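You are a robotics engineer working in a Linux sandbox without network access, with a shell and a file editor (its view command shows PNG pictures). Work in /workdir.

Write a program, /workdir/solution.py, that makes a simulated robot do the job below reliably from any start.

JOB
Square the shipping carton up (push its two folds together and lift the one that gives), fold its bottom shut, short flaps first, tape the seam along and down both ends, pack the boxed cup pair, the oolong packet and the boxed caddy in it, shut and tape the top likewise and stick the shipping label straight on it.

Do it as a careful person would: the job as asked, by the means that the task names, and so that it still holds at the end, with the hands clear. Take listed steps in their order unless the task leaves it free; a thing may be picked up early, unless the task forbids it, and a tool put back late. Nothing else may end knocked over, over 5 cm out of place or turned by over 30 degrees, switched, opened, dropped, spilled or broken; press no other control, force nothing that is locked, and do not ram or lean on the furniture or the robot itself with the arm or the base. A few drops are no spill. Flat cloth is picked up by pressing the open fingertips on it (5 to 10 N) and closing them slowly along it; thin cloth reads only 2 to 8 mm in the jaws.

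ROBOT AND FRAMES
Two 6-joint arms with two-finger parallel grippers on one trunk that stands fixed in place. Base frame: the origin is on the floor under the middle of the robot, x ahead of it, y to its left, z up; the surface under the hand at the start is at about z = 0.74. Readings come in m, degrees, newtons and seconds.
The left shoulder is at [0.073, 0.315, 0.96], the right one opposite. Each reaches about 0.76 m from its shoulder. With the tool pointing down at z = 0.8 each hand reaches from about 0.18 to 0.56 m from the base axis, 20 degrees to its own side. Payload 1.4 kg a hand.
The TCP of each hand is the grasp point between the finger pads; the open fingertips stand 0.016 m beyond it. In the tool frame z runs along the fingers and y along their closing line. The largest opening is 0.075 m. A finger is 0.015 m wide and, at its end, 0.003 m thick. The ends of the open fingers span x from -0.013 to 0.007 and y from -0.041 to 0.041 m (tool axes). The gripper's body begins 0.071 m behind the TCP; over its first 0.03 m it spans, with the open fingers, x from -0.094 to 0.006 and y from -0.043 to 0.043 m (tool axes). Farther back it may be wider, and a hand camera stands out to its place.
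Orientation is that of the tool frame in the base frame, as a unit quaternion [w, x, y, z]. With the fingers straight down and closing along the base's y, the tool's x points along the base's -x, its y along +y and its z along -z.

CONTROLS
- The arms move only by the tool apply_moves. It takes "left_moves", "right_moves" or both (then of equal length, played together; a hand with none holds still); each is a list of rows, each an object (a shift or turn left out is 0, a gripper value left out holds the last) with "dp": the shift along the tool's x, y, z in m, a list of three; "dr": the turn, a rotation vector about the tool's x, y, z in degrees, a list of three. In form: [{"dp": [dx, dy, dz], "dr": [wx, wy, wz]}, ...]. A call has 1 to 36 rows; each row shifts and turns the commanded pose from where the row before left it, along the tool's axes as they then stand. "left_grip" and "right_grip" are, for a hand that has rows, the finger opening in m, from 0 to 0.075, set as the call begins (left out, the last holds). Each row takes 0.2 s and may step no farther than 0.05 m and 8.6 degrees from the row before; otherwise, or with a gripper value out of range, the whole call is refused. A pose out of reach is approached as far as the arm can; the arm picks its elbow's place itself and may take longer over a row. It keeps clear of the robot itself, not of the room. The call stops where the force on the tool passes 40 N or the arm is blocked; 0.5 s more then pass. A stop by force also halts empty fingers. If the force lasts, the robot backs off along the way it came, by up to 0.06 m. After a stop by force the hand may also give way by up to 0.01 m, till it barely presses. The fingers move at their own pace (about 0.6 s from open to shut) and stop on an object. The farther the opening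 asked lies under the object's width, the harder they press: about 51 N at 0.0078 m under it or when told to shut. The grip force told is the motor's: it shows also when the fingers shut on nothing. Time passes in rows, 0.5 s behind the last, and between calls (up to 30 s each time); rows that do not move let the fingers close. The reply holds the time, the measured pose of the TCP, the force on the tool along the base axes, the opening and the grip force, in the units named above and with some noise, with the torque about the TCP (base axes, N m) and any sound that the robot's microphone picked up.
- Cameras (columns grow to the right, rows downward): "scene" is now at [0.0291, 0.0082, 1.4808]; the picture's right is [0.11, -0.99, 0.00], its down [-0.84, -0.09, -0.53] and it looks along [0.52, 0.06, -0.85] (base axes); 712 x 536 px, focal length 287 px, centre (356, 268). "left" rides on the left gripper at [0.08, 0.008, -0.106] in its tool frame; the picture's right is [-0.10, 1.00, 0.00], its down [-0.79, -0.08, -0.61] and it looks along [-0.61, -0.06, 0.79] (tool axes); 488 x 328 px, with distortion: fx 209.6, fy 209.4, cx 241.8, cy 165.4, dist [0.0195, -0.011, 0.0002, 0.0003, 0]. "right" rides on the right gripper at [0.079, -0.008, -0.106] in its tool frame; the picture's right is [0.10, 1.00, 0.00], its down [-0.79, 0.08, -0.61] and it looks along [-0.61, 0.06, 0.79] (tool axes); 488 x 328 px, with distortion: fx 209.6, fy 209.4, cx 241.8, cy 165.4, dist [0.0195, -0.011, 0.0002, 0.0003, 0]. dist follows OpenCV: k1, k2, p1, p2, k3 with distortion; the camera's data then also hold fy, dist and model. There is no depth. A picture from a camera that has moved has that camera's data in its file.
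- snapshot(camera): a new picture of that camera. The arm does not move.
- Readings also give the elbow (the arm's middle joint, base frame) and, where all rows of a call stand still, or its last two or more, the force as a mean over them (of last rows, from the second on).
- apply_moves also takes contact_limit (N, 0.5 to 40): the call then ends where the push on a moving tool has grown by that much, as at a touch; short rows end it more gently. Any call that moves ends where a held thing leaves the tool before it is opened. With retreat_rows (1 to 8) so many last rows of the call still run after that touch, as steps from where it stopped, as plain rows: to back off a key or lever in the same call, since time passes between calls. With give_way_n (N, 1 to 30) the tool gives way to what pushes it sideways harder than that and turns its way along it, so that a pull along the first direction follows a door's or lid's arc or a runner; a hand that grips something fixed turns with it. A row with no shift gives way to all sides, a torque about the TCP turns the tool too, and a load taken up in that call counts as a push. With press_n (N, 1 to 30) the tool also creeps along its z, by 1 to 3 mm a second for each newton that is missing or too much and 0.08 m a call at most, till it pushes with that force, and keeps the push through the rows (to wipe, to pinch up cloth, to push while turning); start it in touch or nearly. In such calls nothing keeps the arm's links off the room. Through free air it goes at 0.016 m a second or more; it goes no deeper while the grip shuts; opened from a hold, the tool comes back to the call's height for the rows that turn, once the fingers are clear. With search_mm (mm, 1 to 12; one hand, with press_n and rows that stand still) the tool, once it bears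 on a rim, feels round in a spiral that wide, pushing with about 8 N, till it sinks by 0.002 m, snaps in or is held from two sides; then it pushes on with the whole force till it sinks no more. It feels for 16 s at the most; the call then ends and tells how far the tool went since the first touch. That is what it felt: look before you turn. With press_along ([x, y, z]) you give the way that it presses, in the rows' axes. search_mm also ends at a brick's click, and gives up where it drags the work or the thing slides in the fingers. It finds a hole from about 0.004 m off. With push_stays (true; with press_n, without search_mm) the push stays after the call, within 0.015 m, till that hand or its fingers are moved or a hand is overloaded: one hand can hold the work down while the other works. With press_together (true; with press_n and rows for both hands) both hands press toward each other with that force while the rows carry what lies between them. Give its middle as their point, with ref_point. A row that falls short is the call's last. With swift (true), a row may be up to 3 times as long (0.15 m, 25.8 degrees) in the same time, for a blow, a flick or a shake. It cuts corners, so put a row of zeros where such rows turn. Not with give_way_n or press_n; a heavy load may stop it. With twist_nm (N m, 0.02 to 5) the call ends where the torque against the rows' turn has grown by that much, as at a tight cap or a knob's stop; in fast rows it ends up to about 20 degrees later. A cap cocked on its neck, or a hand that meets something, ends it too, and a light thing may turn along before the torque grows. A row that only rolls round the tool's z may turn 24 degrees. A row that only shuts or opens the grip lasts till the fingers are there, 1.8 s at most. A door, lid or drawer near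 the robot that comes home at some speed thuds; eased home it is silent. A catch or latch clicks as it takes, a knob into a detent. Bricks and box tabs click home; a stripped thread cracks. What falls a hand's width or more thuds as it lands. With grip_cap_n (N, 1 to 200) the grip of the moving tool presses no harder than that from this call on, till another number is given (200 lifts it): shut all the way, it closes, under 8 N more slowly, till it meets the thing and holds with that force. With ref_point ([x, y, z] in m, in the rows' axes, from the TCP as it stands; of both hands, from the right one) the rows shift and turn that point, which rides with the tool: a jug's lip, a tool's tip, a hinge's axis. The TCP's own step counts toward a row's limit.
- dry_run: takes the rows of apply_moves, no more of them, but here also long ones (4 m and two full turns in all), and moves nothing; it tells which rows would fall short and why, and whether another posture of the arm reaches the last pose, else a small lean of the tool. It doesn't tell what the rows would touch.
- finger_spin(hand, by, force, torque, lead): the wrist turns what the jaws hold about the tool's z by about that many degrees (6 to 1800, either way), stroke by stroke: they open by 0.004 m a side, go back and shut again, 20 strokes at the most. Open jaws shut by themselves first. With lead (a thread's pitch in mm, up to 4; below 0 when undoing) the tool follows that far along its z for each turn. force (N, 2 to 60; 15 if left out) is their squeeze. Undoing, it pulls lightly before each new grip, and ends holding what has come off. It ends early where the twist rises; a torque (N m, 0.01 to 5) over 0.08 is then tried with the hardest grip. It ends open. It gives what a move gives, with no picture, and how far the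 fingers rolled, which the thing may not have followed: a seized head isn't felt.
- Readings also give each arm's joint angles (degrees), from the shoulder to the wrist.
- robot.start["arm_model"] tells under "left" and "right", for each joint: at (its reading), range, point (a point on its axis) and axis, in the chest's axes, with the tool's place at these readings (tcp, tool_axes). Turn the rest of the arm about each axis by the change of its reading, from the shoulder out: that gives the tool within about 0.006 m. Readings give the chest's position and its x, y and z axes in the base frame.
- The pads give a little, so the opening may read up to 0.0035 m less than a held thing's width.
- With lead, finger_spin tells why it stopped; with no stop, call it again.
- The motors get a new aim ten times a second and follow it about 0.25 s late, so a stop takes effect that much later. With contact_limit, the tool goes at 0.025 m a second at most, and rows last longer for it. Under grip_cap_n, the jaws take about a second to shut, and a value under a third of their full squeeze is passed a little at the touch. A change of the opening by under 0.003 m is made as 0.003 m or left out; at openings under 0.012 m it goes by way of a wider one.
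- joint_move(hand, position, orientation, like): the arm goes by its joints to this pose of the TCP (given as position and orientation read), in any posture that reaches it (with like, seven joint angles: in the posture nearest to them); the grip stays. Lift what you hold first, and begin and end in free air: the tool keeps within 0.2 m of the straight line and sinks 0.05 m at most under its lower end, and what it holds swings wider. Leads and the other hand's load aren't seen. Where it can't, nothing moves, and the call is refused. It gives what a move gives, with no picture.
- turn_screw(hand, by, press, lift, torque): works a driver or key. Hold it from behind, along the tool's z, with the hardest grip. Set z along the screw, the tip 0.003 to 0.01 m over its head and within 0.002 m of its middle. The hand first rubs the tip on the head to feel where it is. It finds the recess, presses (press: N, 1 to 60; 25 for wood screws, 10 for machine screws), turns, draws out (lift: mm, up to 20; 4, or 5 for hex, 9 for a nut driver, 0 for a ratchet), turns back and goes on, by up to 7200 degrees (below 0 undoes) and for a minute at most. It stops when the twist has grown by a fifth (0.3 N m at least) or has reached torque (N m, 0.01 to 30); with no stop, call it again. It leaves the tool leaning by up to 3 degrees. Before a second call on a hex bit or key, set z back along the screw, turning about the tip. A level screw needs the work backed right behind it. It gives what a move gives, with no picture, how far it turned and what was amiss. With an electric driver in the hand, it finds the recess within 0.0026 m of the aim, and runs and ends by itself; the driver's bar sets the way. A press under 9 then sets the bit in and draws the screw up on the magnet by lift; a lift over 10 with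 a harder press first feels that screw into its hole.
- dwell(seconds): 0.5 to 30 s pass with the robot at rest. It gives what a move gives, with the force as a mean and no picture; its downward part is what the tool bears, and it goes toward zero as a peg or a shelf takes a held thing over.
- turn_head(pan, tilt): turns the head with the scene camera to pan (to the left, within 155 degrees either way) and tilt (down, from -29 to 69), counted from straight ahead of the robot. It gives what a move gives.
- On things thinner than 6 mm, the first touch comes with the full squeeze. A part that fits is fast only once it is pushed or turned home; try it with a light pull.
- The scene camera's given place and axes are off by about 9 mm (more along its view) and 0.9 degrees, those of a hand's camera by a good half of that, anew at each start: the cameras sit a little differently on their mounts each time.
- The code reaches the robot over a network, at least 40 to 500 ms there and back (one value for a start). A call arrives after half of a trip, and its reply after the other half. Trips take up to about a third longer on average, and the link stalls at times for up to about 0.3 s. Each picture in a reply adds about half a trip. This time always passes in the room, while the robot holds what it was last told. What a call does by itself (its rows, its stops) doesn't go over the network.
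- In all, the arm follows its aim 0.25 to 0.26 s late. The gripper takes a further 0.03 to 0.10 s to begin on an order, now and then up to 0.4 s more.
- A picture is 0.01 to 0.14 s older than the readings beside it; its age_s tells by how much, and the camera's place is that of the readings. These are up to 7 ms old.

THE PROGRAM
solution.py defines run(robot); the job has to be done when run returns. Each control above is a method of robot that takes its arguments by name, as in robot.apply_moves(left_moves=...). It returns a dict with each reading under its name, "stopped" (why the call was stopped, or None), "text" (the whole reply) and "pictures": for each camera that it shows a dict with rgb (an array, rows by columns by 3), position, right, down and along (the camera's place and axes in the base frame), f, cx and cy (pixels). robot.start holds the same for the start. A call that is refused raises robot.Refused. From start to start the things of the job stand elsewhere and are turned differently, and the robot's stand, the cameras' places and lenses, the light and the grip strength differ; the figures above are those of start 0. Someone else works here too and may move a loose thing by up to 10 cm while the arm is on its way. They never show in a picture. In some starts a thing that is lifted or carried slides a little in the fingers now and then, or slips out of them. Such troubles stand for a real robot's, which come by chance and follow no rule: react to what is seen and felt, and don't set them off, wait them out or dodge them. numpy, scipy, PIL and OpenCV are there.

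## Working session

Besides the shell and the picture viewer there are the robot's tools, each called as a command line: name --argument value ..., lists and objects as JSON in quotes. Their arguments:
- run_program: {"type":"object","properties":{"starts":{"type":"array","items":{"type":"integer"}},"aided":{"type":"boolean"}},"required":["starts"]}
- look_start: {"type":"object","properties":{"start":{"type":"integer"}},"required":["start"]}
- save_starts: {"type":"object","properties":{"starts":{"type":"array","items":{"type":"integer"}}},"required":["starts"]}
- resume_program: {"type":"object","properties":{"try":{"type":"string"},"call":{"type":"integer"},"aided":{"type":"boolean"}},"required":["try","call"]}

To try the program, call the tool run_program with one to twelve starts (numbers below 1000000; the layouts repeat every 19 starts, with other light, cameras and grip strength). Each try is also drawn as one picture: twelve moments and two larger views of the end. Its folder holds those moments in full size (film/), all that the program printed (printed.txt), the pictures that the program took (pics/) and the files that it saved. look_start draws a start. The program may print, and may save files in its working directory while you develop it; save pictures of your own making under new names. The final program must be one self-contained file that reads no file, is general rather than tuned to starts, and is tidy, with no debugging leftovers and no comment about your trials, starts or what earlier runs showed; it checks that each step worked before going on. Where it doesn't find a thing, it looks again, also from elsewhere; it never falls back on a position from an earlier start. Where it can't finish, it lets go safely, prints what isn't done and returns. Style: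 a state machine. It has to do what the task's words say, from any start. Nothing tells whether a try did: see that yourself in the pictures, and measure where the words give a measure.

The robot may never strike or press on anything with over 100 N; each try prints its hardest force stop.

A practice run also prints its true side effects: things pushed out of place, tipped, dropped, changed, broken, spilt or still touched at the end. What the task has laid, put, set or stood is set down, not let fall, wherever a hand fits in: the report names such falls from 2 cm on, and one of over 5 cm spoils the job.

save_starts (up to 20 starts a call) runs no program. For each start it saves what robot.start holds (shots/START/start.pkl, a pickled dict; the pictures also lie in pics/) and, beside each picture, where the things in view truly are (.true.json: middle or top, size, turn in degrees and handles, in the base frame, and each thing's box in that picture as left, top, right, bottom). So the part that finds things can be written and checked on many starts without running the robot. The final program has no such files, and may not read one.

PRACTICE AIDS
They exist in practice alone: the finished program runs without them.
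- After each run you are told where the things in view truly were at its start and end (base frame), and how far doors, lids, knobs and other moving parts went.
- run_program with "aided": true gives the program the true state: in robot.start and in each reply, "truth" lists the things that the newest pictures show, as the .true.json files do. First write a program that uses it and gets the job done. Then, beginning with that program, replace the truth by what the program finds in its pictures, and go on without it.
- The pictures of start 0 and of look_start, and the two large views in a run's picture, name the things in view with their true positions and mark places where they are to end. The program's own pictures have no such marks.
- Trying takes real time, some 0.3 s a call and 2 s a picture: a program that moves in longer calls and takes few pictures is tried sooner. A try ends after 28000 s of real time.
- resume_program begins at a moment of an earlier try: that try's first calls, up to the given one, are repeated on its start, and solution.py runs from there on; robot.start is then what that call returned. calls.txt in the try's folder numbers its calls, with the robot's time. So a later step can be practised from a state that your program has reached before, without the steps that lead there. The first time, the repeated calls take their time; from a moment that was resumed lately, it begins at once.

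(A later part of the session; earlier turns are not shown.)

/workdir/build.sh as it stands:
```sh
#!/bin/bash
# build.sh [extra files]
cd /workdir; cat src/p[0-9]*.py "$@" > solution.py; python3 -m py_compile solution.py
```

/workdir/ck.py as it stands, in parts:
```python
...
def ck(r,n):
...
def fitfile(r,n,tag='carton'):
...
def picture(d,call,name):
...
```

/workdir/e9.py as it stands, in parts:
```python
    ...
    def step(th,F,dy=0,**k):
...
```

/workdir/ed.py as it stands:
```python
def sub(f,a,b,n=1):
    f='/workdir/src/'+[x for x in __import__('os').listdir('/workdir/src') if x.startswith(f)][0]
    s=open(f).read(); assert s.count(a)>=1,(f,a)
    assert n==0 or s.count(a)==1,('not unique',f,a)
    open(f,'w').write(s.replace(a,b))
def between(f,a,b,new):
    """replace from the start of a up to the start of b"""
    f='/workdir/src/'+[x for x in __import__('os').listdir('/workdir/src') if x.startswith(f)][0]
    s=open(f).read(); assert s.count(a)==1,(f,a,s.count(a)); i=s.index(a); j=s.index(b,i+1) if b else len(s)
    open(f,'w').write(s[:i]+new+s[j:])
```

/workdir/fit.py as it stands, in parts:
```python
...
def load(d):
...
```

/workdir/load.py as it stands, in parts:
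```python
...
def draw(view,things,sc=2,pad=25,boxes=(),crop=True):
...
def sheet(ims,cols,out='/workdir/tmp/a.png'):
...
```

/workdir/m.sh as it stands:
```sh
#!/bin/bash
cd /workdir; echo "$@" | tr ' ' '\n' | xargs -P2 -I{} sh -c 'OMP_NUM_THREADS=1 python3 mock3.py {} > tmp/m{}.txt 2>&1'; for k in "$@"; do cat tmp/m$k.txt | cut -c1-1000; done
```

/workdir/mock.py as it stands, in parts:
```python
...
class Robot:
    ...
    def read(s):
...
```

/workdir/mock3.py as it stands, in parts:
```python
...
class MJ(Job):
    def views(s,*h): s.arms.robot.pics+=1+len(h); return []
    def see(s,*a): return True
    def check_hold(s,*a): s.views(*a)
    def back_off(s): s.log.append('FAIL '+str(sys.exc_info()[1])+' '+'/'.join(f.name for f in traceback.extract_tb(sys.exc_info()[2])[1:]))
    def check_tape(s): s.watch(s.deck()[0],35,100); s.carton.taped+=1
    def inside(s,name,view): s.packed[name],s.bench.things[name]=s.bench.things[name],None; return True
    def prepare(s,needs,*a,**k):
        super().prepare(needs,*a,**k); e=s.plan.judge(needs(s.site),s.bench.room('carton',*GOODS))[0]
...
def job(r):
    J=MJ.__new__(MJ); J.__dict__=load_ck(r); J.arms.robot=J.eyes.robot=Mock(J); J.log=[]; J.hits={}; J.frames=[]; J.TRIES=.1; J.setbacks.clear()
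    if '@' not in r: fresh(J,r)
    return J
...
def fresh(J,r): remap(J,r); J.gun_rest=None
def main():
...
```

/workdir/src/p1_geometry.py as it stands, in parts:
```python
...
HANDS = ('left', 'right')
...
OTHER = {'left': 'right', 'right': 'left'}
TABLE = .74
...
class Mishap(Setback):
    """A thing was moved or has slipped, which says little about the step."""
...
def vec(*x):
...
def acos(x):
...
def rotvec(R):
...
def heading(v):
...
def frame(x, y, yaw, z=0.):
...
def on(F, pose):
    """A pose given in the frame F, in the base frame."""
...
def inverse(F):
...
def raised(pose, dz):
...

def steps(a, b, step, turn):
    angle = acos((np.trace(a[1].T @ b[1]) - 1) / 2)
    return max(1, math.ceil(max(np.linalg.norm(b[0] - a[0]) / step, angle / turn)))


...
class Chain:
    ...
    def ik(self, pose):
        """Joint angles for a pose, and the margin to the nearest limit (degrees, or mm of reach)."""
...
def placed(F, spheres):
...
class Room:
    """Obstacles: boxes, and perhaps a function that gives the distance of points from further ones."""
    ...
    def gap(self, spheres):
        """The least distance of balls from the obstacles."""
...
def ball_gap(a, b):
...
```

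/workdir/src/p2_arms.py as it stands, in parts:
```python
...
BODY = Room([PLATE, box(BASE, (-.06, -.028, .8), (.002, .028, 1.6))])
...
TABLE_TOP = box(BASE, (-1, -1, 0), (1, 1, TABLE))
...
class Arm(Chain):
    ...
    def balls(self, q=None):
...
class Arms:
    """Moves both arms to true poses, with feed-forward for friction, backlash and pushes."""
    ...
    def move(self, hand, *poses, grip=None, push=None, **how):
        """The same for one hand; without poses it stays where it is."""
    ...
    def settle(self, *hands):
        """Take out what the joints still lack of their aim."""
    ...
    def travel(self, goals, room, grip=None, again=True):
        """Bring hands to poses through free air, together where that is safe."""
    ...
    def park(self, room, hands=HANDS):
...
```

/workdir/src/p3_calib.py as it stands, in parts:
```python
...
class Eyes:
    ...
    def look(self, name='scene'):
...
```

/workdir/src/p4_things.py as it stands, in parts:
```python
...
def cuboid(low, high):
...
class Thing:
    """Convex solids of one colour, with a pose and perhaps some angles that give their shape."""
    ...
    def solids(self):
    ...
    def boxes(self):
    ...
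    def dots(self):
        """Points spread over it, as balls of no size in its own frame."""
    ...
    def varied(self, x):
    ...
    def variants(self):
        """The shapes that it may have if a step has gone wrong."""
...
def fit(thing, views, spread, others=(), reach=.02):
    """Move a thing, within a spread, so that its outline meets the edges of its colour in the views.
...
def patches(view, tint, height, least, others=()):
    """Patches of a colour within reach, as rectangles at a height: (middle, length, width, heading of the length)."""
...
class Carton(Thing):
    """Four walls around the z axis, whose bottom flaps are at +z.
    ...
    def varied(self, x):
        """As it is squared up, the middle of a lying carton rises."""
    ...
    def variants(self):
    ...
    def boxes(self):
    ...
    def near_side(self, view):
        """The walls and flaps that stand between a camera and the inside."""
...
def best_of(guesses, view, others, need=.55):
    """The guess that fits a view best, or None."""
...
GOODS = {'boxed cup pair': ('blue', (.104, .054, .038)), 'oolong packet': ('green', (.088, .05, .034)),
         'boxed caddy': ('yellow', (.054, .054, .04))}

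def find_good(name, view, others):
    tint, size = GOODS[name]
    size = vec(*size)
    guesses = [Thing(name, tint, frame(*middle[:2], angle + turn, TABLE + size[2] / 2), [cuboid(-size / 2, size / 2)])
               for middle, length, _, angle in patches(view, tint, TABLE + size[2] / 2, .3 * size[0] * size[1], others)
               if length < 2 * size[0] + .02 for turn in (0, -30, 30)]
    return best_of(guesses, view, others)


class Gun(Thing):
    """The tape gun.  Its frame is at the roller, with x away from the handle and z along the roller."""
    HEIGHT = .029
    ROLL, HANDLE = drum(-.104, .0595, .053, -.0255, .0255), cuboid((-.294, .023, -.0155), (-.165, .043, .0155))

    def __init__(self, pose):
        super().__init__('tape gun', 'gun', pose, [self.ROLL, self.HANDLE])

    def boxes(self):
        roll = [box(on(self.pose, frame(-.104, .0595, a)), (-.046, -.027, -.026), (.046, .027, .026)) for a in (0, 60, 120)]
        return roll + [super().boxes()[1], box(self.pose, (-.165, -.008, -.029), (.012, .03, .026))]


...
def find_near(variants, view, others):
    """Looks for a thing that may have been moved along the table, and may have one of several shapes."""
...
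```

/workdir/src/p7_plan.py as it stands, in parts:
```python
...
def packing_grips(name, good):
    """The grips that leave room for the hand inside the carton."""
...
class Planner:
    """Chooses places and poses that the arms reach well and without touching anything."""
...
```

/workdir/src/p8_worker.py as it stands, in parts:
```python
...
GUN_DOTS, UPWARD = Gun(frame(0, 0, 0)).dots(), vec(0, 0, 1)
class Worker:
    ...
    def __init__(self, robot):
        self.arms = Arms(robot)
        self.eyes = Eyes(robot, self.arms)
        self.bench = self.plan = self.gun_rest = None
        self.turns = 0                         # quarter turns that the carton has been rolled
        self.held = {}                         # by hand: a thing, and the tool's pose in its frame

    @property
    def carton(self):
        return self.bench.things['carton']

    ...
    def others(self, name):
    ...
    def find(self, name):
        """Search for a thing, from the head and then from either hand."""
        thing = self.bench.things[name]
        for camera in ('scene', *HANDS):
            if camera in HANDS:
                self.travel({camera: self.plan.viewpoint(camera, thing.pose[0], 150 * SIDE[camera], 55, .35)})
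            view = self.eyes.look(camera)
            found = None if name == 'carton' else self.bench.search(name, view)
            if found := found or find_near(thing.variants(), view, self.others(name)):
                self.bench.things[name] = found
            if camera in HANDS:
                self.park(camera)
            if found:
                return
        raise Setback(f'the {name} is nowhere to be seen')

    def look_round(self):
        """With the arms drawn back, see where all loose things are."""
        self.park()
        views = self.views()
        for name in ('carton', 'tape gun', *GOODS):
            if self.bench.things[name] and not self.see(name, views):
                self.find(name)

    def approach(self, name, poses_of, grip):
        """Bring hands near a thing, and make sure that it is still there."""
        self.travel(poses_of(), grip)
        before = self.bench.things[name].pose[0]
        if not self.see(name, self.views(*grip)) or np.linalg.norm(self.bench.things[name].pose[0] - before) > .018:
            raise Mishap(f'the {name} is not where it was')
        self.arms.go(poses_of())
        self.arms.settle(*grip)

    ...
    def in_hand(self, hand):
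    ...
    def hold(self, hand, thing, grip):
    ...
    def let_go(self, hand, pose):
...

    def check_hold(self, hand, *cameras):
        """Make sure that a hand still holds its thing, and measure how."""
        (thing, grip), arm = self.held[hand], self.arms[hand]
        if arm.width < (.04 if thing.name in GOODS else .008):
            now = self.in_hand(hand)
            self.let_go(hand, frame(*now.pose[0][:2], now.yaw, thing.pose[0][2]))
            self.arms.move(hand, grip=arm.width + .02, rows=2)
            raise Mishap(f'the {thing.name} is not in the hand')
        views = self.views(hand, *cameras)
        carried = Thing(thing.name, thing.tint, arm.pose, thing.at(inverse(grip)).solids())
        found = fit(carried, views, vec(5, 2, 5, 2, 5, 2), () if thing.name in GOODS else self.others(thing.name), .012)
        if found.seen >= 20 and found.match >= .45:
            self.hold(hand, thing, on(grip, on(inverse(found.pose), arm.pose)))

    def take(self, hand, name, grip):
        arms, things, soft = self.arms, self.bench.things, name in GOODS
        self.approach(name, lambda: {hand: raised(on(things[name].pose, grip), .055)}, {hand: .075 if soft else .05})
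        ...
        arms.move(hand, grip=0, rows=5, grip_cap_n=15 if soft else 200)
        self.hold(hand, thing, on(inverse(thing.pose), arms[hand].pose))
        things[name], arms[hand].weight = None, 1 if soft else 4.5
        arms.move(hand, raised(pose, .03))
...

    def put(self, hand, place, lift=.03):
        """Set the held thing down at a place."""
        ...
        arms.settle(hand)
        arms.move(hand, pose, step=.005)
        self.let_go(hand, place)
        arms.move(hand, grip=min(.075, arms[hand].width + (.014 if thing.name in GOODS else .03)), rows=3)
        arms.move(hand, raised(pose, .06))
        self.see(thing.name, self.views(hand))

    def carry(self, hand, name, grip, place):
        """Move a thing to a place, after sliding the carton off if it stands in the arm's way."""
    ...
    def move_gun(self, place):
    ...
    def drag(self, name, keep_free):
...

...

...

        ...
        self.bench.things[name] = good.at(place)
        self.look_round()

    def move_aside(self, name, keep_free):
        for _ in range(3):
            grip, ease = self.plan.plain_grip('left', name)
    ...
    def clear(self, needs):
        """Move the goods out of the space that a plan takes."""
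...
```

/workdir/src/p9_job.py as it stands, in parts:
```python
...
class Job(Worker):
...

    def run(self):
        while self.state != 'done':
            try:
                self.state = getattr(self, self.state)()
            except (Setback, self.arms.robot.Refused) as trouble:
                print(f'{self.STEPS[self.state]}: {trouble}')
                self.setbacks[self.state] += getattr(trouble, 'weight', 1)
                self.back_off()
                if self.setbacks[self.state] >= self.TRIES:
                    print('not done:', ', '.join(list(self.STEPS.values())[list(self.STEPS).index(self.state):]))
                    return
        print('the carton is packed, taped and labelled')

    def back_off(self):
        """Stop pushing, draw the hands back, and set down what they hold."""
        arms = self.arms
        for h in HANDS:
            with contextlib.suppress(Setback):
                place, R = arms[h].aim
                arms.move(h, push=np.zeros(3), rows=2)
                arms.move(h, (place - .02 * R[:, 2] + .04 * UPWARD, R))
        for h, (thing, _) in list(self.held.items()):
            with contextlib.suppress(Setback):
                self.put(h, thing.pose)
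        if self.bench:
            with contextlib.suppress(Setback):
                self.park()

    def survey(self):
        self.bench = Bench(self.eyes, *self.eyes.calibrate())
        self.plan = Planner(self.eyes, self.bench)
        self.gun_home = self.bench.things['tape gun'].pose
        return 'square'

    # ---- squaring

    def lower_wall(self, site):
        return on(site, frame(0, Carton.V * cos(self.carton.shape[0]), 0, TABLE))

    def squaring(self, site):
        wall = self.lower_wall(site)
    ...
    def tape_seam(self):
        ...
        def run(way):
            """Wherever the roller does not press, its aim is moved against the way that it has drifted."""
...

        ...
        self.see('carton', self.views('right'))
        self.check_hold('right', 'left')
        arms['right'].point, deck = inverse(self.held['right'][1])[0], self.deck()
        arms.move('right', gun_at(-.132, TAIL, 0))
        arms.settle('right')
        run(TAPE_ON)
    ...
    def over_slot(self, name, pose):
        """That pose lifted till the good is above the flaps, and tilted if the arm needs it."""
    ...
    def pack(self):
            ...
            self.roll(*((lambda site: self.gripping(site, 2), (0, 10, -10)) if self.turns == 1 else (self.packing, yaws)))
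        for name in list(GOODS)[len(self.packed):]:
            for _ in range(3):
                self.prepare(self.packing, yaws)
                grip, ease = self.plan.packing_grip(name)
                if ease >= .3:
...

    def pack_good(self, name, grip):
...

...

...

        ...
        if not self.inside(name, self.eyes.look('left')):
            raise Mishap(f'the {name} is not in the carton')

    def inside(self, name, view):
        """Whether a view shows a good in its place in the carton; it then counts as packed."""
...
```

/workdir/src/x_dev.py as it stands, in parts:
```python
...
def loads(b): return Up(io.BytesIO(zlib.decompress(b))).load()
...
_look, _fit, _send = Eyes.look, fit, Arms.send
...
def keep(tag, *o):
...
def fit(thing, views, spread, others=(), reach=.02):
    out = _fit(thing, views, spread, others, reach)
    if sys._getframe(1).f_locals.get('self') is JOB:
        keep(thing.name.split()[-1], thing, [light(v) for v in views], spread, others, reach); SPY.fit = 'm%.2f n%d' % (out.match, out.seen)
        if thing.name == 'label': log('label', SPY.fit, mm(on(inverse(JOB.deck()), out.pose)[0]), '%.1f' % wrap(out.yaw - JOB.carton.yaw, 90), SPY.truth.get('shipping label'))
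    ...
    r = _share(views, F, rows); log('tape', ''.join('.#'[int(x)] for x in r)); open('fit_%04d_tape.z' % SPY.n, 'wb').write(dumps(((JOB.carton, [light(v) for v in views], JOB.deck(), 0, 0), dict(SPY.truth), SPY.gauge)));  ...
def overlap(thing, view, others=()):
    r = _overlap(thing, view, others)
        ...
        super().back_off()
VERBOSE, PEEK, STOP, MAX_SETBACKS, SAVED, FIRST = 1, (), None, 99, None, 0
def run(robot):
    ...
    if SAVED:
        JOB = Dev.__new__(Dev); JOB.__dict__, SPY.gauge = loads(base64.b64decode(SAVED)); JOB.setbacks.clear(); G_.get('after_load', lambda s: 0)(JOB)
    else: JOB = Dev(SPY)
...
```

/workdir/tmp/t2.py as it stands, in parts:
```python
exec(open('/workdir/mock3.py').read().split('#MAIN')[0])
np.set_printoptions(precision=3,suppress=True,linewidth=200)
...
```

```bash
cd /workdir && cat > tmp/e.py <<'EOF'
from ed import *
sub('p4', """def overlap(thing, view, others=()):""", '''def fit_held(thing, views, others):
    """Fit a thing, given in the frame of the tool that holds it, which may have slid or turned in the fingers."""
    best = None
    for x, z, turn in ((0, 0, 0), (0, 18, 0), (-16, 0, 0), (16, 0, 0), (0, 0, 12), (0, 0, -12), (0, 0, 24), (0, 0, -24)):
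        found = fit(thing.varied(vec(x, 0, z, 0, turn, 0)), views, vec(5, 2, 5, 2, 5, 2), others, .012)
        if best is None or found.match * found.seen > 1.15 * best.match * best.seen and found.match > best.match:
            best = found
        if best.match > .9:
            break
    return best


def overlap(thing, view, others=()):''')
between('p4', "def find_good(name, view, others):", "class Gun(Thing):", '''def find_good(name, view, others, floor=TABLE):
    tint, size = GOODS[name]
    size = vec(*size)
    guesses = [Thing(name, tint, frame(*middle[:2], angle + turn, floor + size[2] / 2), [cuboid(-size / 2, size / 2)])
               for middle, length, _, angle in patches(view, tint, floor + size[2] / 2, .3 * size[0] * size[1], others)
               if length < 2 * size[0] + .02 for turn in (0, -30, 30)]
    return best_of(guesses, view, others)


''')
EOF
PYTHONPATH=. python3 tmp/e.py && cat > tmp/th.py <<'EOF'
exec(open('/workdir/load.py').read())
import io,zlib
G_=globals()
class Up(pickle.Unpickler):
    def persistent_load(s,n): return G_.get(n)
def loadfit(f):
    (o,T,g)=Up(io.BytesIO(zlib.decompress(open(f,'rb').read()))).load(); d=os.path.dirname(f)
    for v in o[1]:
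        p=glob.glob(d+'/pics/%03d_*.png'%v.call)[0]; v.rgb=cv2.imread(p)[:,:,::-1].copy(); v.hidden=np.unpackbits(v.hidden)[:v.rgb.shape[0]*v.rgb.shape[1]].reshape(v.rgb.shape[:2])>0
    return o,T,g
if __name__=='__main__':
  for f in sorted(glob.glob('runs/071_start[039]/fit_*')):
    if 'tape' in f or 'carton' in f: continue
    (o,T,g)=Up(io.BytesIO(zlib.decompress(open(f,'rb').read()))).load()
    if list(o[2][:6])!=[5,2,5,2,5,2]: continue
    o,T,g=loadfit(f); a=fit(*o)
    if a.match>.9: continue
    b=fit_held(o[0],o[1],o[3])
    def s(x): d=on(inverse(o[0].pose),x.pose); return 'm%.2f n%d %s %s'%(x.match,x.seen,np.round(d[0]*1000).astype(int),np.round(rotvec(d[1])).astype(int))
    print(f[9:-2],s(a),'=>',s(b) if s(a)!=s(b) else '')
EOF
sed -n '/^class View/,/def pixels/p' src/p3*; python3 tmp/th.py
```

```text
class View:
    """A picture with the pose and lens of its camera."""

    def __init__(self, name, picture, pose, white):
        self.name, self.rgb, self.pose, self.white = name, picture['rgb'], pose, white
        self.focal, self.centre = vec(picture['f'], picture.get('fy', picture['f'])), vec(picture['cx'], picture['cy'])
        self.k1, self.k2 = picture.get('dist', (0, 0))[:2]
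        self.hidden, self.tints = None, {}

    def stretch(self, x):
        r2 = np.minimum((x * x).sum(-1, keepdims=True), 3)
        return 1 + r2 * (self.k1 + self.k2 * r2)

    def depth(self, points):
        return (points - self.pose[0]) @ self.pose[1][:, 2]

    def pixels(self, points):Traceback (most recent call last):
  File "/workdir/tmp/th.py", line 16, in <module>
    o,T,g=loadfit(f); a=fit(*o)
          ~~~~~~~^^^
  File "/workdir/tmp/th.py", line 9, in loadfit
    p=glob.glob(d+'/pics/%03d_*.png'%v.call)[0]; v.rgb=cv2.imread(p)[:,:,::-1].copy(); v.hidden=np.unpackbits(v.hidden)[:v.rgb.shape[0]*v.rgb.shape[1]].reshape(v.rgb.shape[:2])>0
      ~~~~~~~~~~~~~~~~~~~~~~~~~~~~~~~~~~~~~~^^^
IndexError: list index out of range
```

```bash
cd /workdir && ls runs/071_start0/pics | grep png | sed -n '1,3p;25,45p' | tr '\n' ' '; grep -n snapshot runs/071_start0/calls.txt | sed -n '22,42p' | cut -d' ' -f1 | cut -d: -f2 | tr '\n' ' '; grep -l "def loadfit\|unpackbits" *.py tmp/*.py; grep -n "unpackbits" -B6 ck.py fit2.py 2>/dev/null | head -30
```

```text
000_left.png 000_right.png 000_scene.png 064_right.png 066_right.png 069_right.png 071_right.png 077_scene.png 079_scene.png 080_right.png 087_scene.png 088_right.png 090_scene.png 091_right.png 097_scene.png 098_right.png 101_scene.png 103_scene.png 104_left.png 111_scene.png 112_left.png 124_scene.png 125_scene.png 128_scene.png 46 48 50 52 56 58 59 66 67 69 70 76 77 80 82 83 90 91 102 103 106 ck.py
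tmp/th.py
ck.py-4-def rundir(r): return sorted(glob.glob('/workdir/runs/'+r+'*'))[0]
ck.py-5-def ck(r,n):
ck.py-6-    J=Dev.__new__(Dev); J.__dict__,g=loads(open(rundir(r)+'/ck_%04d.z'%n,'rb').read()); return J
ck.py-7-def fitfile(r,n,tag='carton'):
ck.py-8-    d=rundir(r); (thing,views,spread,others,reach),T,g=loads(open(glob.glob(d+'/fit_%04d_%s.z'%(n,tag))[0],'rb').read())
ck.py-9-    for v in views:
ck.py:10:        v.rgb=picture(d,v.call,v.name); v.hidden=np.unpackbits(v.hidden)[:v.rgb.shape[0]*v.rgb.shape[1]].reshape(v.rgb.shape[:2])>0
```

```bash
cd /workdir && cat ck.py && cat > tmp/th.py <<'EOF'
exec(open('/workdir/ck.py').read().split("if __name__")[0])
for f in sorted(glob.glob('runs/071_start[039]/fit_*')):
    if 'tape' in f or 'carton' in f: continue
    (o,T,g)=loads(open(f,'rb').read())
    if list(o[2][:6])!=[5,2,5,2,5,2]: continue
    for v in o[1]:
        v.rgb=picture(os.path.dirname(f),v.call,v.name); v.hidden=np.unpackbits(v.hidden)[:v.rgb.shape[0]*v.rgb.shape[1]].reshape(v.rgb.shape[:2])>0
    fit=_fit
    a=_fit(*o)
    if a.match>.9: continue
    b=fit_held(o[0],o[1],o[3])
    def s(x): d=on(inverse(o[0].pose),x.pose); return 'm%.2f n%d %s %s'%(x.match,x.seen,np.round(d[0]*1000).astype(int),np.round(rotvec(d[1])).astype(int))
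    print(f[9:-2],s(a),'=> '+s(b) if s(a)!=s(b) else '')
EOF
python3 tmp/th.py
```

```text
exec(open('/workdir/load.py').read())
__name__='__main__'
exec(compile(open('/workdir/src/x_dev.py').read(),'x_dev','exec'))
def rundir(r): return sorted(glob.glob('/workdir/runs/'+r+'*'))[0]
def ck(r,n):
    J=Dev.__new__(Dev); J.__dict__,g=loads(open(rundir(r)+'/ck_%04d.z'%n,'rb').read()); return J
def fitfile(r,n,tag='carton'):
    d=rundir(r); (thing,views,spread,others,reach),T,g=loads(open(glob.glob(d+'/fit_%04d_%s.z'%(n,tag))[0],'rb').read())
    for v in views:
        v.rgb=picture(d,v.call,v.name); v.hidden=np.unpackbits(v.hidden)[:v.rgb.shape[0]*v.rgb.shape[1]].reshape(v.rgb.shape[:2])>0
    return thing,views,spread,others,reach,T,g
def picture(d,call,name):
    L=[l.split() for l in open(d+'/calls.txt')]; P=sorted(glob.glob(d+'/pics/*.png'),key=lambda f:int(os.path.basename(f).split('_')[0]))
    S=[int(l[0]) for l in L if l[3]=='snapshot']; f=P[len(P)-len(S)+S.index(call)]; assert name in f,(f,name)
    return cv2.imread(f)[:,:,::-1].copy()
def explain(J,needs):
    room=J.bench.room('carton',*GOODS)
    for nd in needs:
        if isinstance(nd,dict):
            o=''
            for h,p in nd.items():
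                q,m=J.arms[h].ik(p); B=np.vstack(J.arms[h].ball_groups(q,.03)); G=[room.gap(b[None]) for b in B]; o+=' %s joint %.0f room %.0f ball %d at %s body %.0f;'%(h,m,min(G)*1000,np.argmin(G),mm(B[np.argmin(G),:3]),BODY.gap(B[5:])*1000)
            print(o)
        elif isinstance(nd,np.ndarray): print(' balls',round(room.gap(nd)*1000))
        elif not isinstance(nd,Thing): print(' num %.2f'%nd)
def topmap(B,sc=2):
    im=np.dstack([np.where(B.inside>0,255,120)]*3).astype(np.uint8); im[B.free==0]=(0,0,160); im=cv2.resize(im,None,fx=sc,fy=sc,interpolation=0)
    for b in B.room().boxes[1:]:
        c=((corners(b)[:,:2]-MAP_CORNER)/CELL+.5)[:,::-1]*sc; cv2.polylines(im,[cv2.convexHull(c.astype(np.int32))],True,(0,150,0),1)
    return im[::-1,::-1][30*sc:-50*sc,50*sc:-60*sc].copy()
start0/fit_0321_gun m0.80 n126 [ 1 -3 -2] [0 1 0] 
start0/fit_0336_gun m0.89 n170 [-1  1  1] [ 1 -2 -1] 
start0/fit_0477_pair m0.81 n69 [-11   1  12] [ 0 -1  0] => m0.99 n67 [ 1 -1  1] [0 0 0]
start0/fit_0480_pair m0.76 n70 [-2  0  2] [1 2 0] => m0.81 n77 [-8  0  3] [1 8 0]
start0/fit_0561_packet m0.90 n58 [-3  0 -1] [0 4 0] => m0.98 n62 [ 5  0 -3] [ 0 -1 -1]
start0/fit_0804_gun m0.86 n114 [ 3  0 -2] [0 1 0] 
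start0/fit_0819_gun m0.89 n158 [-2  2  3] [ 2 -2 -1] 
start0/fit_0852_gun m0.88 n94 [11 -1  5] [1 4 1] 
start3/fit_0496_gun m0.82 n65 [4 0 7] [0 0 3] => m0.94 n71 [19  0 12] [0 4 4]
start3/fit_0499_gun m0.00 n55 [0 0 0] [0 0 0] => m0.20 n93 [-5 -2 -7] [ 0 43 -3]
start3/fit_0706_gun m0.66 n102 [1 2 2] [0 0 0] 
start9/fit_0293_gun m0.71 n125 [ 1  0 -5] [0 0 0] 
start9/fit_0307_gun m0.61 n155 [6 0 5] [-1 -9  0] => m0.66 n178 [-1  0 30] [ 0 -3  0]
start9/fit_0343_gun m0.82 n93 [-1  0  2] [ 0 -1  0] 
start9/fit_0380_gun m0.72 n123 [ 1 -2 -5] [-1 -1  0] 
start9/fit_0394_gun m0.85 n199 [0 1 2] [-1  1  0] 
start9/fit_0427_gun m0.74 n122 [ 1 -1 -3] [-1 -1  0] 
start9/fit_0661_caddy m0.79 n73 [0 1 1] [0 0 0] 
start9/fit_0804_gun m0.68 n31 [-1  0 -2] [0 2 0] => m0.68 n57 [-3  0 17] [ 0 14  0]
start9/fit_0807_gun m0.72 n32 [0 0 0] [0 0 0] 
start9/fit_0828_gun m0.63 n129 [-14  -6  -3] [-2 -8 -4] 
start9/fit_0875_gun m0.76 n127 [-1  0 -5] [ 1 -5  0] 
```

```bash
cd /workdir && cat > tmp/th2.py <<'EOF'
exec(open('/workdir/ck.py').read().split("if __name__")[0])
fit=_fit
ims=[]
for n in (307,):
    t,V,sp,ot,re_,T,g=fitfile('071_start9',n,'gun')
    R=[]
    for x in (-20,0,20):
      for z in (0,15):
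        for a in (-30,-20,-10,0,10,20):
            f=_fit(t.varied(vec(x,0,z,0,a,0)),V,sp,ot,.012); d=on(inverse(t.pose),f.pose); R.append((f.match,f.seen,x,z,a,np.round(d[0]*1000),np.round(rotvec(d[1])),f))
    R.sort(key=lambda r:-r[0])
    for r in R[:6]: print(r[:-1])
    print(T['red tape gun'])
    ims+=[draw(v,[R[0][-1]],1,crop=False)[:400,:560] for v in V]
sheet(ims,3)
EOF
python3 tmp/th2.py
```

```text
(np.float64(0.6444444444444445), 180, 0, 15, 0, array([-0.,  1., 29.]), array([ 0., -3., -0.]))
(np.float64(0.6305732484076433), 157, 20, 0, -20, array([ 2., -0., 14.]), array([  2., -15.,  -1.]))
(np.float64(0.6292134831460674), 178, 0, 15, 10, array([-0.,  0., 30.]), array([-0., -2., -0.]))
(np.float64(0.6265822784810127), 158, -20, 15, -10, array([ 0., -0., 15.]), array([  3., -15.,  -1.]))
(np.float64(0.6242038216560509), 157, -20, 15, -20, array([ 2.,  0., 14.]), array([  0., -14.,  -1.]))
(np.float64(0.620253164556962), 158, -20, 0, -30, array([-0., -0., 14.]), array([  3., -16.,  -0.]))
{'name': 'red tape gun', 'centre': [0.563, -0.235, 0.998], 'size': [0.307, 0.125, 0.058], 'yaw': 39.0, 'tilt': 106, 'foot_top_z': [0.84, 1.156], 'handles': [[0.53, -0.239, 1.087]]}
```

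View /workdir/tmp/a.png

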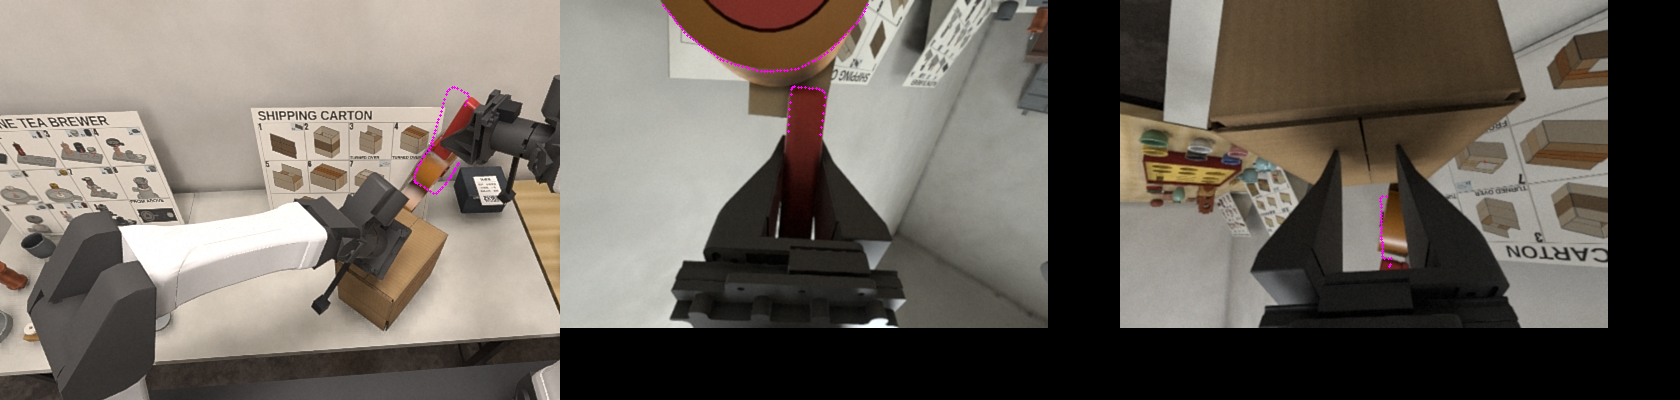

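```bash
cd /workdir && cat > tmp/e.py <<'EOF'
from ed import *
between('p4', "def fit_held(thing, views, others):", "def overlap(", '''def fit_held(thing, views, others):
    """Fit a thing, given in the frame of the tool that holds it, which may have slid in the fingers."""
    best = None
    for x, z in ((0, 0), (0, 18), (-16, 0), (16, 0), (0, 32)):
        found = fit(thing.varied(vec(x, 0, z, 0, 0, 0)), views, vec(5, 2, 5, 2, 5, 2), others, .012)
        if found.match > .9 and found.seen >= 20:
            return found
        best = best or found
    return best


''')
sub('p1', """def steps(a, b, step, turn):
    angle = acos((np.trace(a[1].T @ b[1]) - 1) / 2)
    return max(1, math.ceil(max(np.linalg.norm(b[0] - a[0]) / step, angle / turn)))
""", '''def apart(a, b, step, turn):
    """How far two poses lie apart, in units of a step or a turn."""
    return max(np.linalg.norm(b[0] - a[0]) / step, acos((np.trace(a[1].T @ b[1]) - 1) / 2) / turn)


def steps(a, b, step, turn):
    return max(1, math.ceil(apart(a, b, step, turn)))
''')
sub('p8', """in its frame

    @property""", """in its frame
        self.taken = {}                        # by hand: that pose before anything slid
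        self.lost = set()                      # things that have to be searched for

    @property""")
sub('p8', """            if found := found or find_near(thing.variants(), view, self.others(name)):
                self.bench.things[name] = found
""", """            if found := found or find_near(thing.variants(), view, self.others(name)):
                self.bench.things[name] = found
                self.lost.discard(name)
""")
sub('p8', "            if self.bench.things[name] and not self.see(name, views):", "            if self.bench.things[name] and (name in self.lost or not self.see(name, views)):")
sub('p8', """            raise Mishap(f'the {name} is not where it was')""", """            self.lost.add(name)
            raise Mishap(f'the {name} is not where it was')""")
between('p8', "    def check_hold(self, hand, *cameras):", "        views = self.views(hand, *cameras)", '''    def lose(self, hand):
        """The thing is no longer in the hand; it will be looked for below."""
        now, height = self.in_hand(hand), self.held[hand][0].pose[0][2]
        self.lost.add(now.name)
        self.let_go(hand, frame(*now.pose[0][:2], now.yaw, height))

    def check_hold(self, hand, *cameras):
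        """Make sure that a hand still holds its thing, and measure how."""
        (thing, grip), arm = self.held[hand], self.arms[hand]
        if arm.width < (.04 if thing.name in GOODS else .008):
            self.lose(hand)
            self.arms.move(hand, grip=arm.width + .02, rows=2)
            raise Mishap(f'the {thing.name} is not in the hand')
''')
sub('p8', "        found = fit(carried, views, vec(5, 2, 5, 2, 5, 2), () if thing.name in GOODS else self.others(thing.name), .012)\n",
 "        found = fit_held(carried, views, () if thing.name in GOODS else self.others(thing.name))\n")
sub('p8', """        self.hold(hand, thing, on(inverse(thing.pose), arms[hand].pose))
""", """        self.taken[hand] = on(inverse(thing.pose), arms[hand].pose)
        self.hold(hand, thing, self.taken[hand])
""")
between('p8', "    def put(self, hand, place, lift=.03):", "        arms.move(hand, pose, step=.005)\n        self.let_go(hand, place)", '''    def setting(self, hand, place):
        """The tool's pose that sets its thing down, and how far the thing hangs lower, which the table will undo."""
        pose = on(place, (self.held[hand][1][0], self.taken[hand][1]))
        return pose, max(0, placed(place, self.held[hand][0].dots())[:, 2].min() - placed(pose, self.arms[hand].load)[:, 2].min())

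    def put(self, hand, place):
        """Set the held thing down at a place."""
        arms, thing = self.arms, self.held[hand][0]
        pose, droop = self.setting(hand, place)
        self.travel({hand: raised(pose, droop + .03)})
        self.check_hold(hand)
        pose, droop = self.setting(hand, place)
        arms.move(hand, raised(pose, droop + .02))
        arms.settle(hand)
''')
sub('p8', "        self.see(thing.name, self.views(hand))\n\n    def carry", "        if not self.see(thing.name, self.views(hand)):\n            self.lost.add(thing.name)\n\n    def carry")

between('p9', "    def run(self):", "    def survey(self):", '''    def run(self):
        while self.state != 'done':
            try:
                self.put_back()
                self.state = getattr(self, self.state)()
            except Exception as trouble:
                print(f'{self.STEPS[self.state]}: {trouble}')
                self.setbacks[self.state] += getattr(trouble, 'weight', 1)
                self.back_off(trouble)
                if self.setbacks[self.state] >= self.TRIES:
                    return self.give_up()
        print('the carton is packed, taped and labelled')

    def attempt(self, step, *arguments, **options):
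        with contextlib.suppress(Setback, self.arms.robot.Refused):
            step(*arguments, **options)

    def back_off(self, trouble):
        """Stop pushing and draw the hands back a little."""
        for h, arm in self.arms.arm.items():
            if h in self.held and arm.load is None:
                self.lose(h)
            place, R = arm.aim
            self.attempt(self.arms.move, h, push=np.zeros(3), rows=2)
            self.attempt(self.arms.move, h, (place - .02 * R[:, 2] + .04 * UPWARD, R))
        if not isinstance(trouble, Mishap):
            self.lost.add('carton')

    def put_back(self):
        """Set down what the hands still hold, where it was taken."""
        for h, (thing, _) in list(self.held.items()):
            self.attempt(self.park, OTHER[h])
            self.put(h, thing.pose)

    def give_up(self):
        self.attempt(self.put_back)
        for h, (thing, _) in list(self.held.items()):
            now = self.in_hand(h)
            pose, _ = self.setting(h, frame(*now.pose[0][:2], now.yaw, thing.pose[0][2]))
            self.attempt(self.arms.move, h, pose, contact_limit=12)
            self.let_go(h, now.pose)
            self.attempt(self.arms.move, h, grip=.075, rows=3)
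        if self.bench:
            if self.state != 'tidy':
                self.attempt(self.tidy)
            self.attempt(self.park)
        print('not done:', ', '.join(list(self.STEPS.values())[list(self.STEPS).index(self.state):]))

''')
sub('p9', """        self.check_hold('right', 'left')
        arms['right'].point""", """        self.check_hold('right', 'left')
        if apart(self.held['right'][1], self.taken['right'], .012, 6) > 1 + self.setbacks[self.state] / 2:
            raise Mishap('the tape gun has slid in the fingers')
        arms['right'].point""")
sub('p9', """        for name in list(GOODS)[len(self.packed):]:
            for _ in range(3):""", """        for name in list(GOODS)[len(self.packed):]:
            if name in self.lost and self.fallen_in(name):
                continue
            for _ in range(3):""")
sub('p9', """            raise Mishap(f'the {name} is not in the carton')

""", '''            self.lost.add(name)
            raise Mishap(f'the {name} is not in its place')

    def fallen_in(self, name):
        """Look for a lost good inside the carton.  True if it lies well enough there."""
        self.park()
        self.see('carton', self.views())
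        self.travel({'left': self.over_slot(name, self.slot(name, self.site))}, {'left': .075})
        view, slot = self.eyes.look('left'), self.slot(name, self.site)
        floor = TABLE + 2 * Carton.BOARD
        for level in [floor] + [np.vstack(below.solids())[:, 2].max() for below in self.packed.values()]:
            good = find_good(name, view, [self.carton.near_side(view)], level)
            if good is None or (abs(on(inverse(self.site), good.pose)[0][:2]) > (Carton.V, Carton.U)).any():
                continue
            if all(Room(other.boxes()).gap(placed(good.pose, good.dots() * (.8, .8, .6, 0))) > 0 for other in self.packed.values()):
                self.bench.things[name] = good
                self.lost.discard(name)
                misplaced = min(apart(on(good.pose, grip), slot, .014, 12) for grip in packing_grips(name, good))
                if misplaced < 1 or name == list(GOODS)[-1] and level == floor:
                    self.packed[name], self.bench.things[name] = good, None
                break
        return name in self.packed

''')
sub('p9', """        self.look_round()
        self.move_gun(self.gun_home)
""", """        self.look_round()
        if apart(self.bench.things['tape gun'].pose, self.gun_home, .015, 8) > 1:
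            self.move_gun(self.gun_home)
""")
sub('x_dev', """    def back_off(s):
        log('SETBACK', s.state, sys.exc_info()[1])
        if sum(s.setbacks.values()) > MAX_SETBACKS: raise Stop
        super().back_off()""", """    def back_off(s, trouble):
        if isinstance(trouble, Stop): raise trouble
        log('SETBACK', s.state, trouble if isinstance(trouble, Setback) else traceback.format_exc())
        if sum(s.setbacks.values()) > MAX_SETBACKS: raise Stop
        super().back_off(trouble)""")
sub('x_dev', "JOB.setbacks.clear(); G_", "JOB.setbacks.clear(); upgrade(JOB); G_")
sub('x_dev', "VERBOSE, PEEK,", """def upgrade(J):
    for k, v in dict(taken={}, lost=set(), gun_rest=J.bench.things['tape gun'].pose).items(): J.__dict__.setdefault(k, v)
    for h in HANDS: J.arms[h].__dict__.setdefault('adrift', True)
VERBOSE, PEEK,""")
sub('x_dev', "    if sys._getframe(1).f_locals.get('self') is JOB:\n        keep(", "    if sys._getframe(1).f_locals.get('self') is JOB or sys._getframe(1).f_code.co_name == 'fit_held':\n        keep(")
EOF
PYTHONPATH=. python3 tmp/e.py && ./build.sh && python3 - <<'EOF'
s=open('/workdir/mock3.py').read()
s=s.replace("def back_off(s): s.log.append('FAIL '","def give_up(s): pass\n    def back_off(s,t): s.log.append('FAIL '")
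s=s.replace("    if '@' not in r: fresh(J,r)","    J.taken={}; J.lost=set()\n    for h in HANDS: J.arms[h].adrift=False\n    if '@' not in r: fresh(J,r)")
open('/workdir/mock3.py','w').write(s)
EOF
time V=5 ./m.sh 12 6 3 13
```

```text
12 [gun 35,-58,-71] [ddy] [ket] [drag air] [air] > sq(34,0,0)1.0 gr(34,7,0)1.2 fo(34,6,0)1.3 > ta(36,-18,55)0.4 {1 num 0.4, 2 num 0.7, 0(17 balls 1.1, 14 balls 1.1, 4r body12 1.5) 1.0} FAIL there is no free way for the arm tape_bottom/tape_seam/travel/travel | 174 calls 35s square/take/r/body:-11 square/put/r/body:-10
6 [gun 32,-57,-71] [ddy] [air] [ket] > sq(33,-3,0)1.0 gr(33,4,0)1.0 fo(36,4,0)1.3 > ta(36,-18,55)0.7 > gr(36,-6,0)1.3 gr(39,-5,0)1.3 [ket] [ddy] [air] > pa(39,9,-20)1.0 [air] pa(39,9,-20)1.0 > pa(34,6,-20)1.0 pa(34,6,-20)1.0 > fo(38,6,8)1.3 > ta(38,-18,45)1.0 > la(34,-12,5)1.3 [gun 51,-45,3] | 547 calls 67s 
3 [gun 41,-38,-50] [ket] > sq(41,10,0)0.6 gr(40,17,0)1.3 fo(38,10,8)1.3 > ta(41,-3,60)1.0 > gr(39,12,0)1.3 gr(39,15,0)1.3 pa(39,15,-10)1.0 pa(39,15,-10)0.8 pa(39,15,-10)0.3 {12 num 0.3, 4l work 1.1, 8l work 1.5} [ddy] pa(39,15,-10)1.0 > fo(39,12,8)1.3 > ta(41,-3,55)0.9 > la(39,4,5)1.3 [gun 51,-21,-2] | 461 calls 27s 
13 [gun 37,-49,-57] [air] [ddy] [drag ket] [ket] > sq(33,1,0)0.8 [ddy] gr(33,8,0)1.3 fo(34,6,0)1.3 > ta(39,-14,55)1.0 > gr(34,1,0)1.3 [ddy] gr(38,3,0)1.3 pa(36,7,-10)0.9 pa(36,7,-10)0.9 pa(36,7,-10)0.9 > fo(36,7,8)1.2 > ta(39,-9,45)0.7 > la(36,-6,5)1.3 [gun 47,-32,2] | 503 calls 21s square/take/r/body:-2 square/put/r/body:-2 tidy/put/r/body:-2
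real	1m25.033s
user	2m32.060s
sys	0m0.255s
```

```bash
cd /workdir && cat > tmp/d.py <<'EOF'
exec(open('/workdir/mock3.py').read().split('#MAIN')[0])
_route=Arms.route
def route(s,hand,goal,room,other,clearance=.018):
    w=_route(s,hand,goal,room,other,clearance)
    if w is None:
        a=s[hand]
        for q in (a.ik(a.aim)[0],goal):
            B=a.balls(q); R=room+[TABLE_TOP]; G=[R.gap(b[None]) for b in B]; i=np.argmin(G)
            print(np.round(q),'room',round(min(G),3),i,B[i],'body',round(BODY.gap(B[5:]),3),'other',round(ball_gap(B,other),3),'own',ball_gap(B[-len(a.load):],B[:8]),file=sys.stderr)
        for c in (.012,.008,.004,0): print(c,_route(s,hand,goal,room,other,c) is not None,file=sys.stderr)
    return w
Arms.route=route
_rests=Planner.gun_rests
def rests(s):
    r=_rests(s); print([(np.round(F[0][:2]*100),round(heading(F[1][:,0])),round(e,1)) for F,e in r],file=sys.stderr); return r
Planner.gun_rests=rests
main()
EOF
python3 tmp/d.py 12
```

```text
12 [gun 35,-58,-71] [ddy] [ket] [drag air] [air] > sq(34,0,0)1.0 gr(34,7,0)1.2 fo(34,6,0)1.3 > ta(36,-18,55)0.4 FAIL there is no free way for the arm tape_bottom/tape_seam/travel/travel | 174 calls 39s square/take/r/body:-11 square/put/r/body:-10[(array([ 37., -58.]), -78, np.float64(1.0)), (array([ 36., -58.]), -85, np.float64(1.0)), (array([ 35., -58.]), -71, np.float64(0.8)), (array([ 33., -55.]), -64, np.float64(0.3)), (array([ 35., -51.]), -57, np.float64(0.1)), (array([ 39., -48.]), -50, np.float64(0.1)), (array([ 40., -45.]), -43, np.float64(-0.1))]
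[(array([ 34., -55.]), -71, np.float64(1.3)), (array([ 36., -51.]), -64, 1.3), (array([ 28., -52.]), -78, 1.3), (array([ 26., -52.]), -85, 1.3), (array([ 35., -58.]), -71, np.float64(0.8)), (array([ 40., -47.]), -57, np.float64(1.3)), (array([ 44., -42.]), -50, np.float64(1.3)), (array([ 46., -37.]), -43, np.float64(1.2)), (array([ 47., -34.]), -36, np.float64(0.9))]
[  -3.   11.  143.   23.   99. -112.] room 0.016 201 [ 0.349 -0.591  0.77   0.   ] body 0.068 other 0.45 own 0.16872160080108206
[-16.   7.  99.  13.  22. -30.] room 0.017 204 [ 0.525 -0.265  0.894  0.   ] body 0.286 other 0.456 own 0.123921996295839
0.012 True
0.008 True
0.004 True
0 True
```

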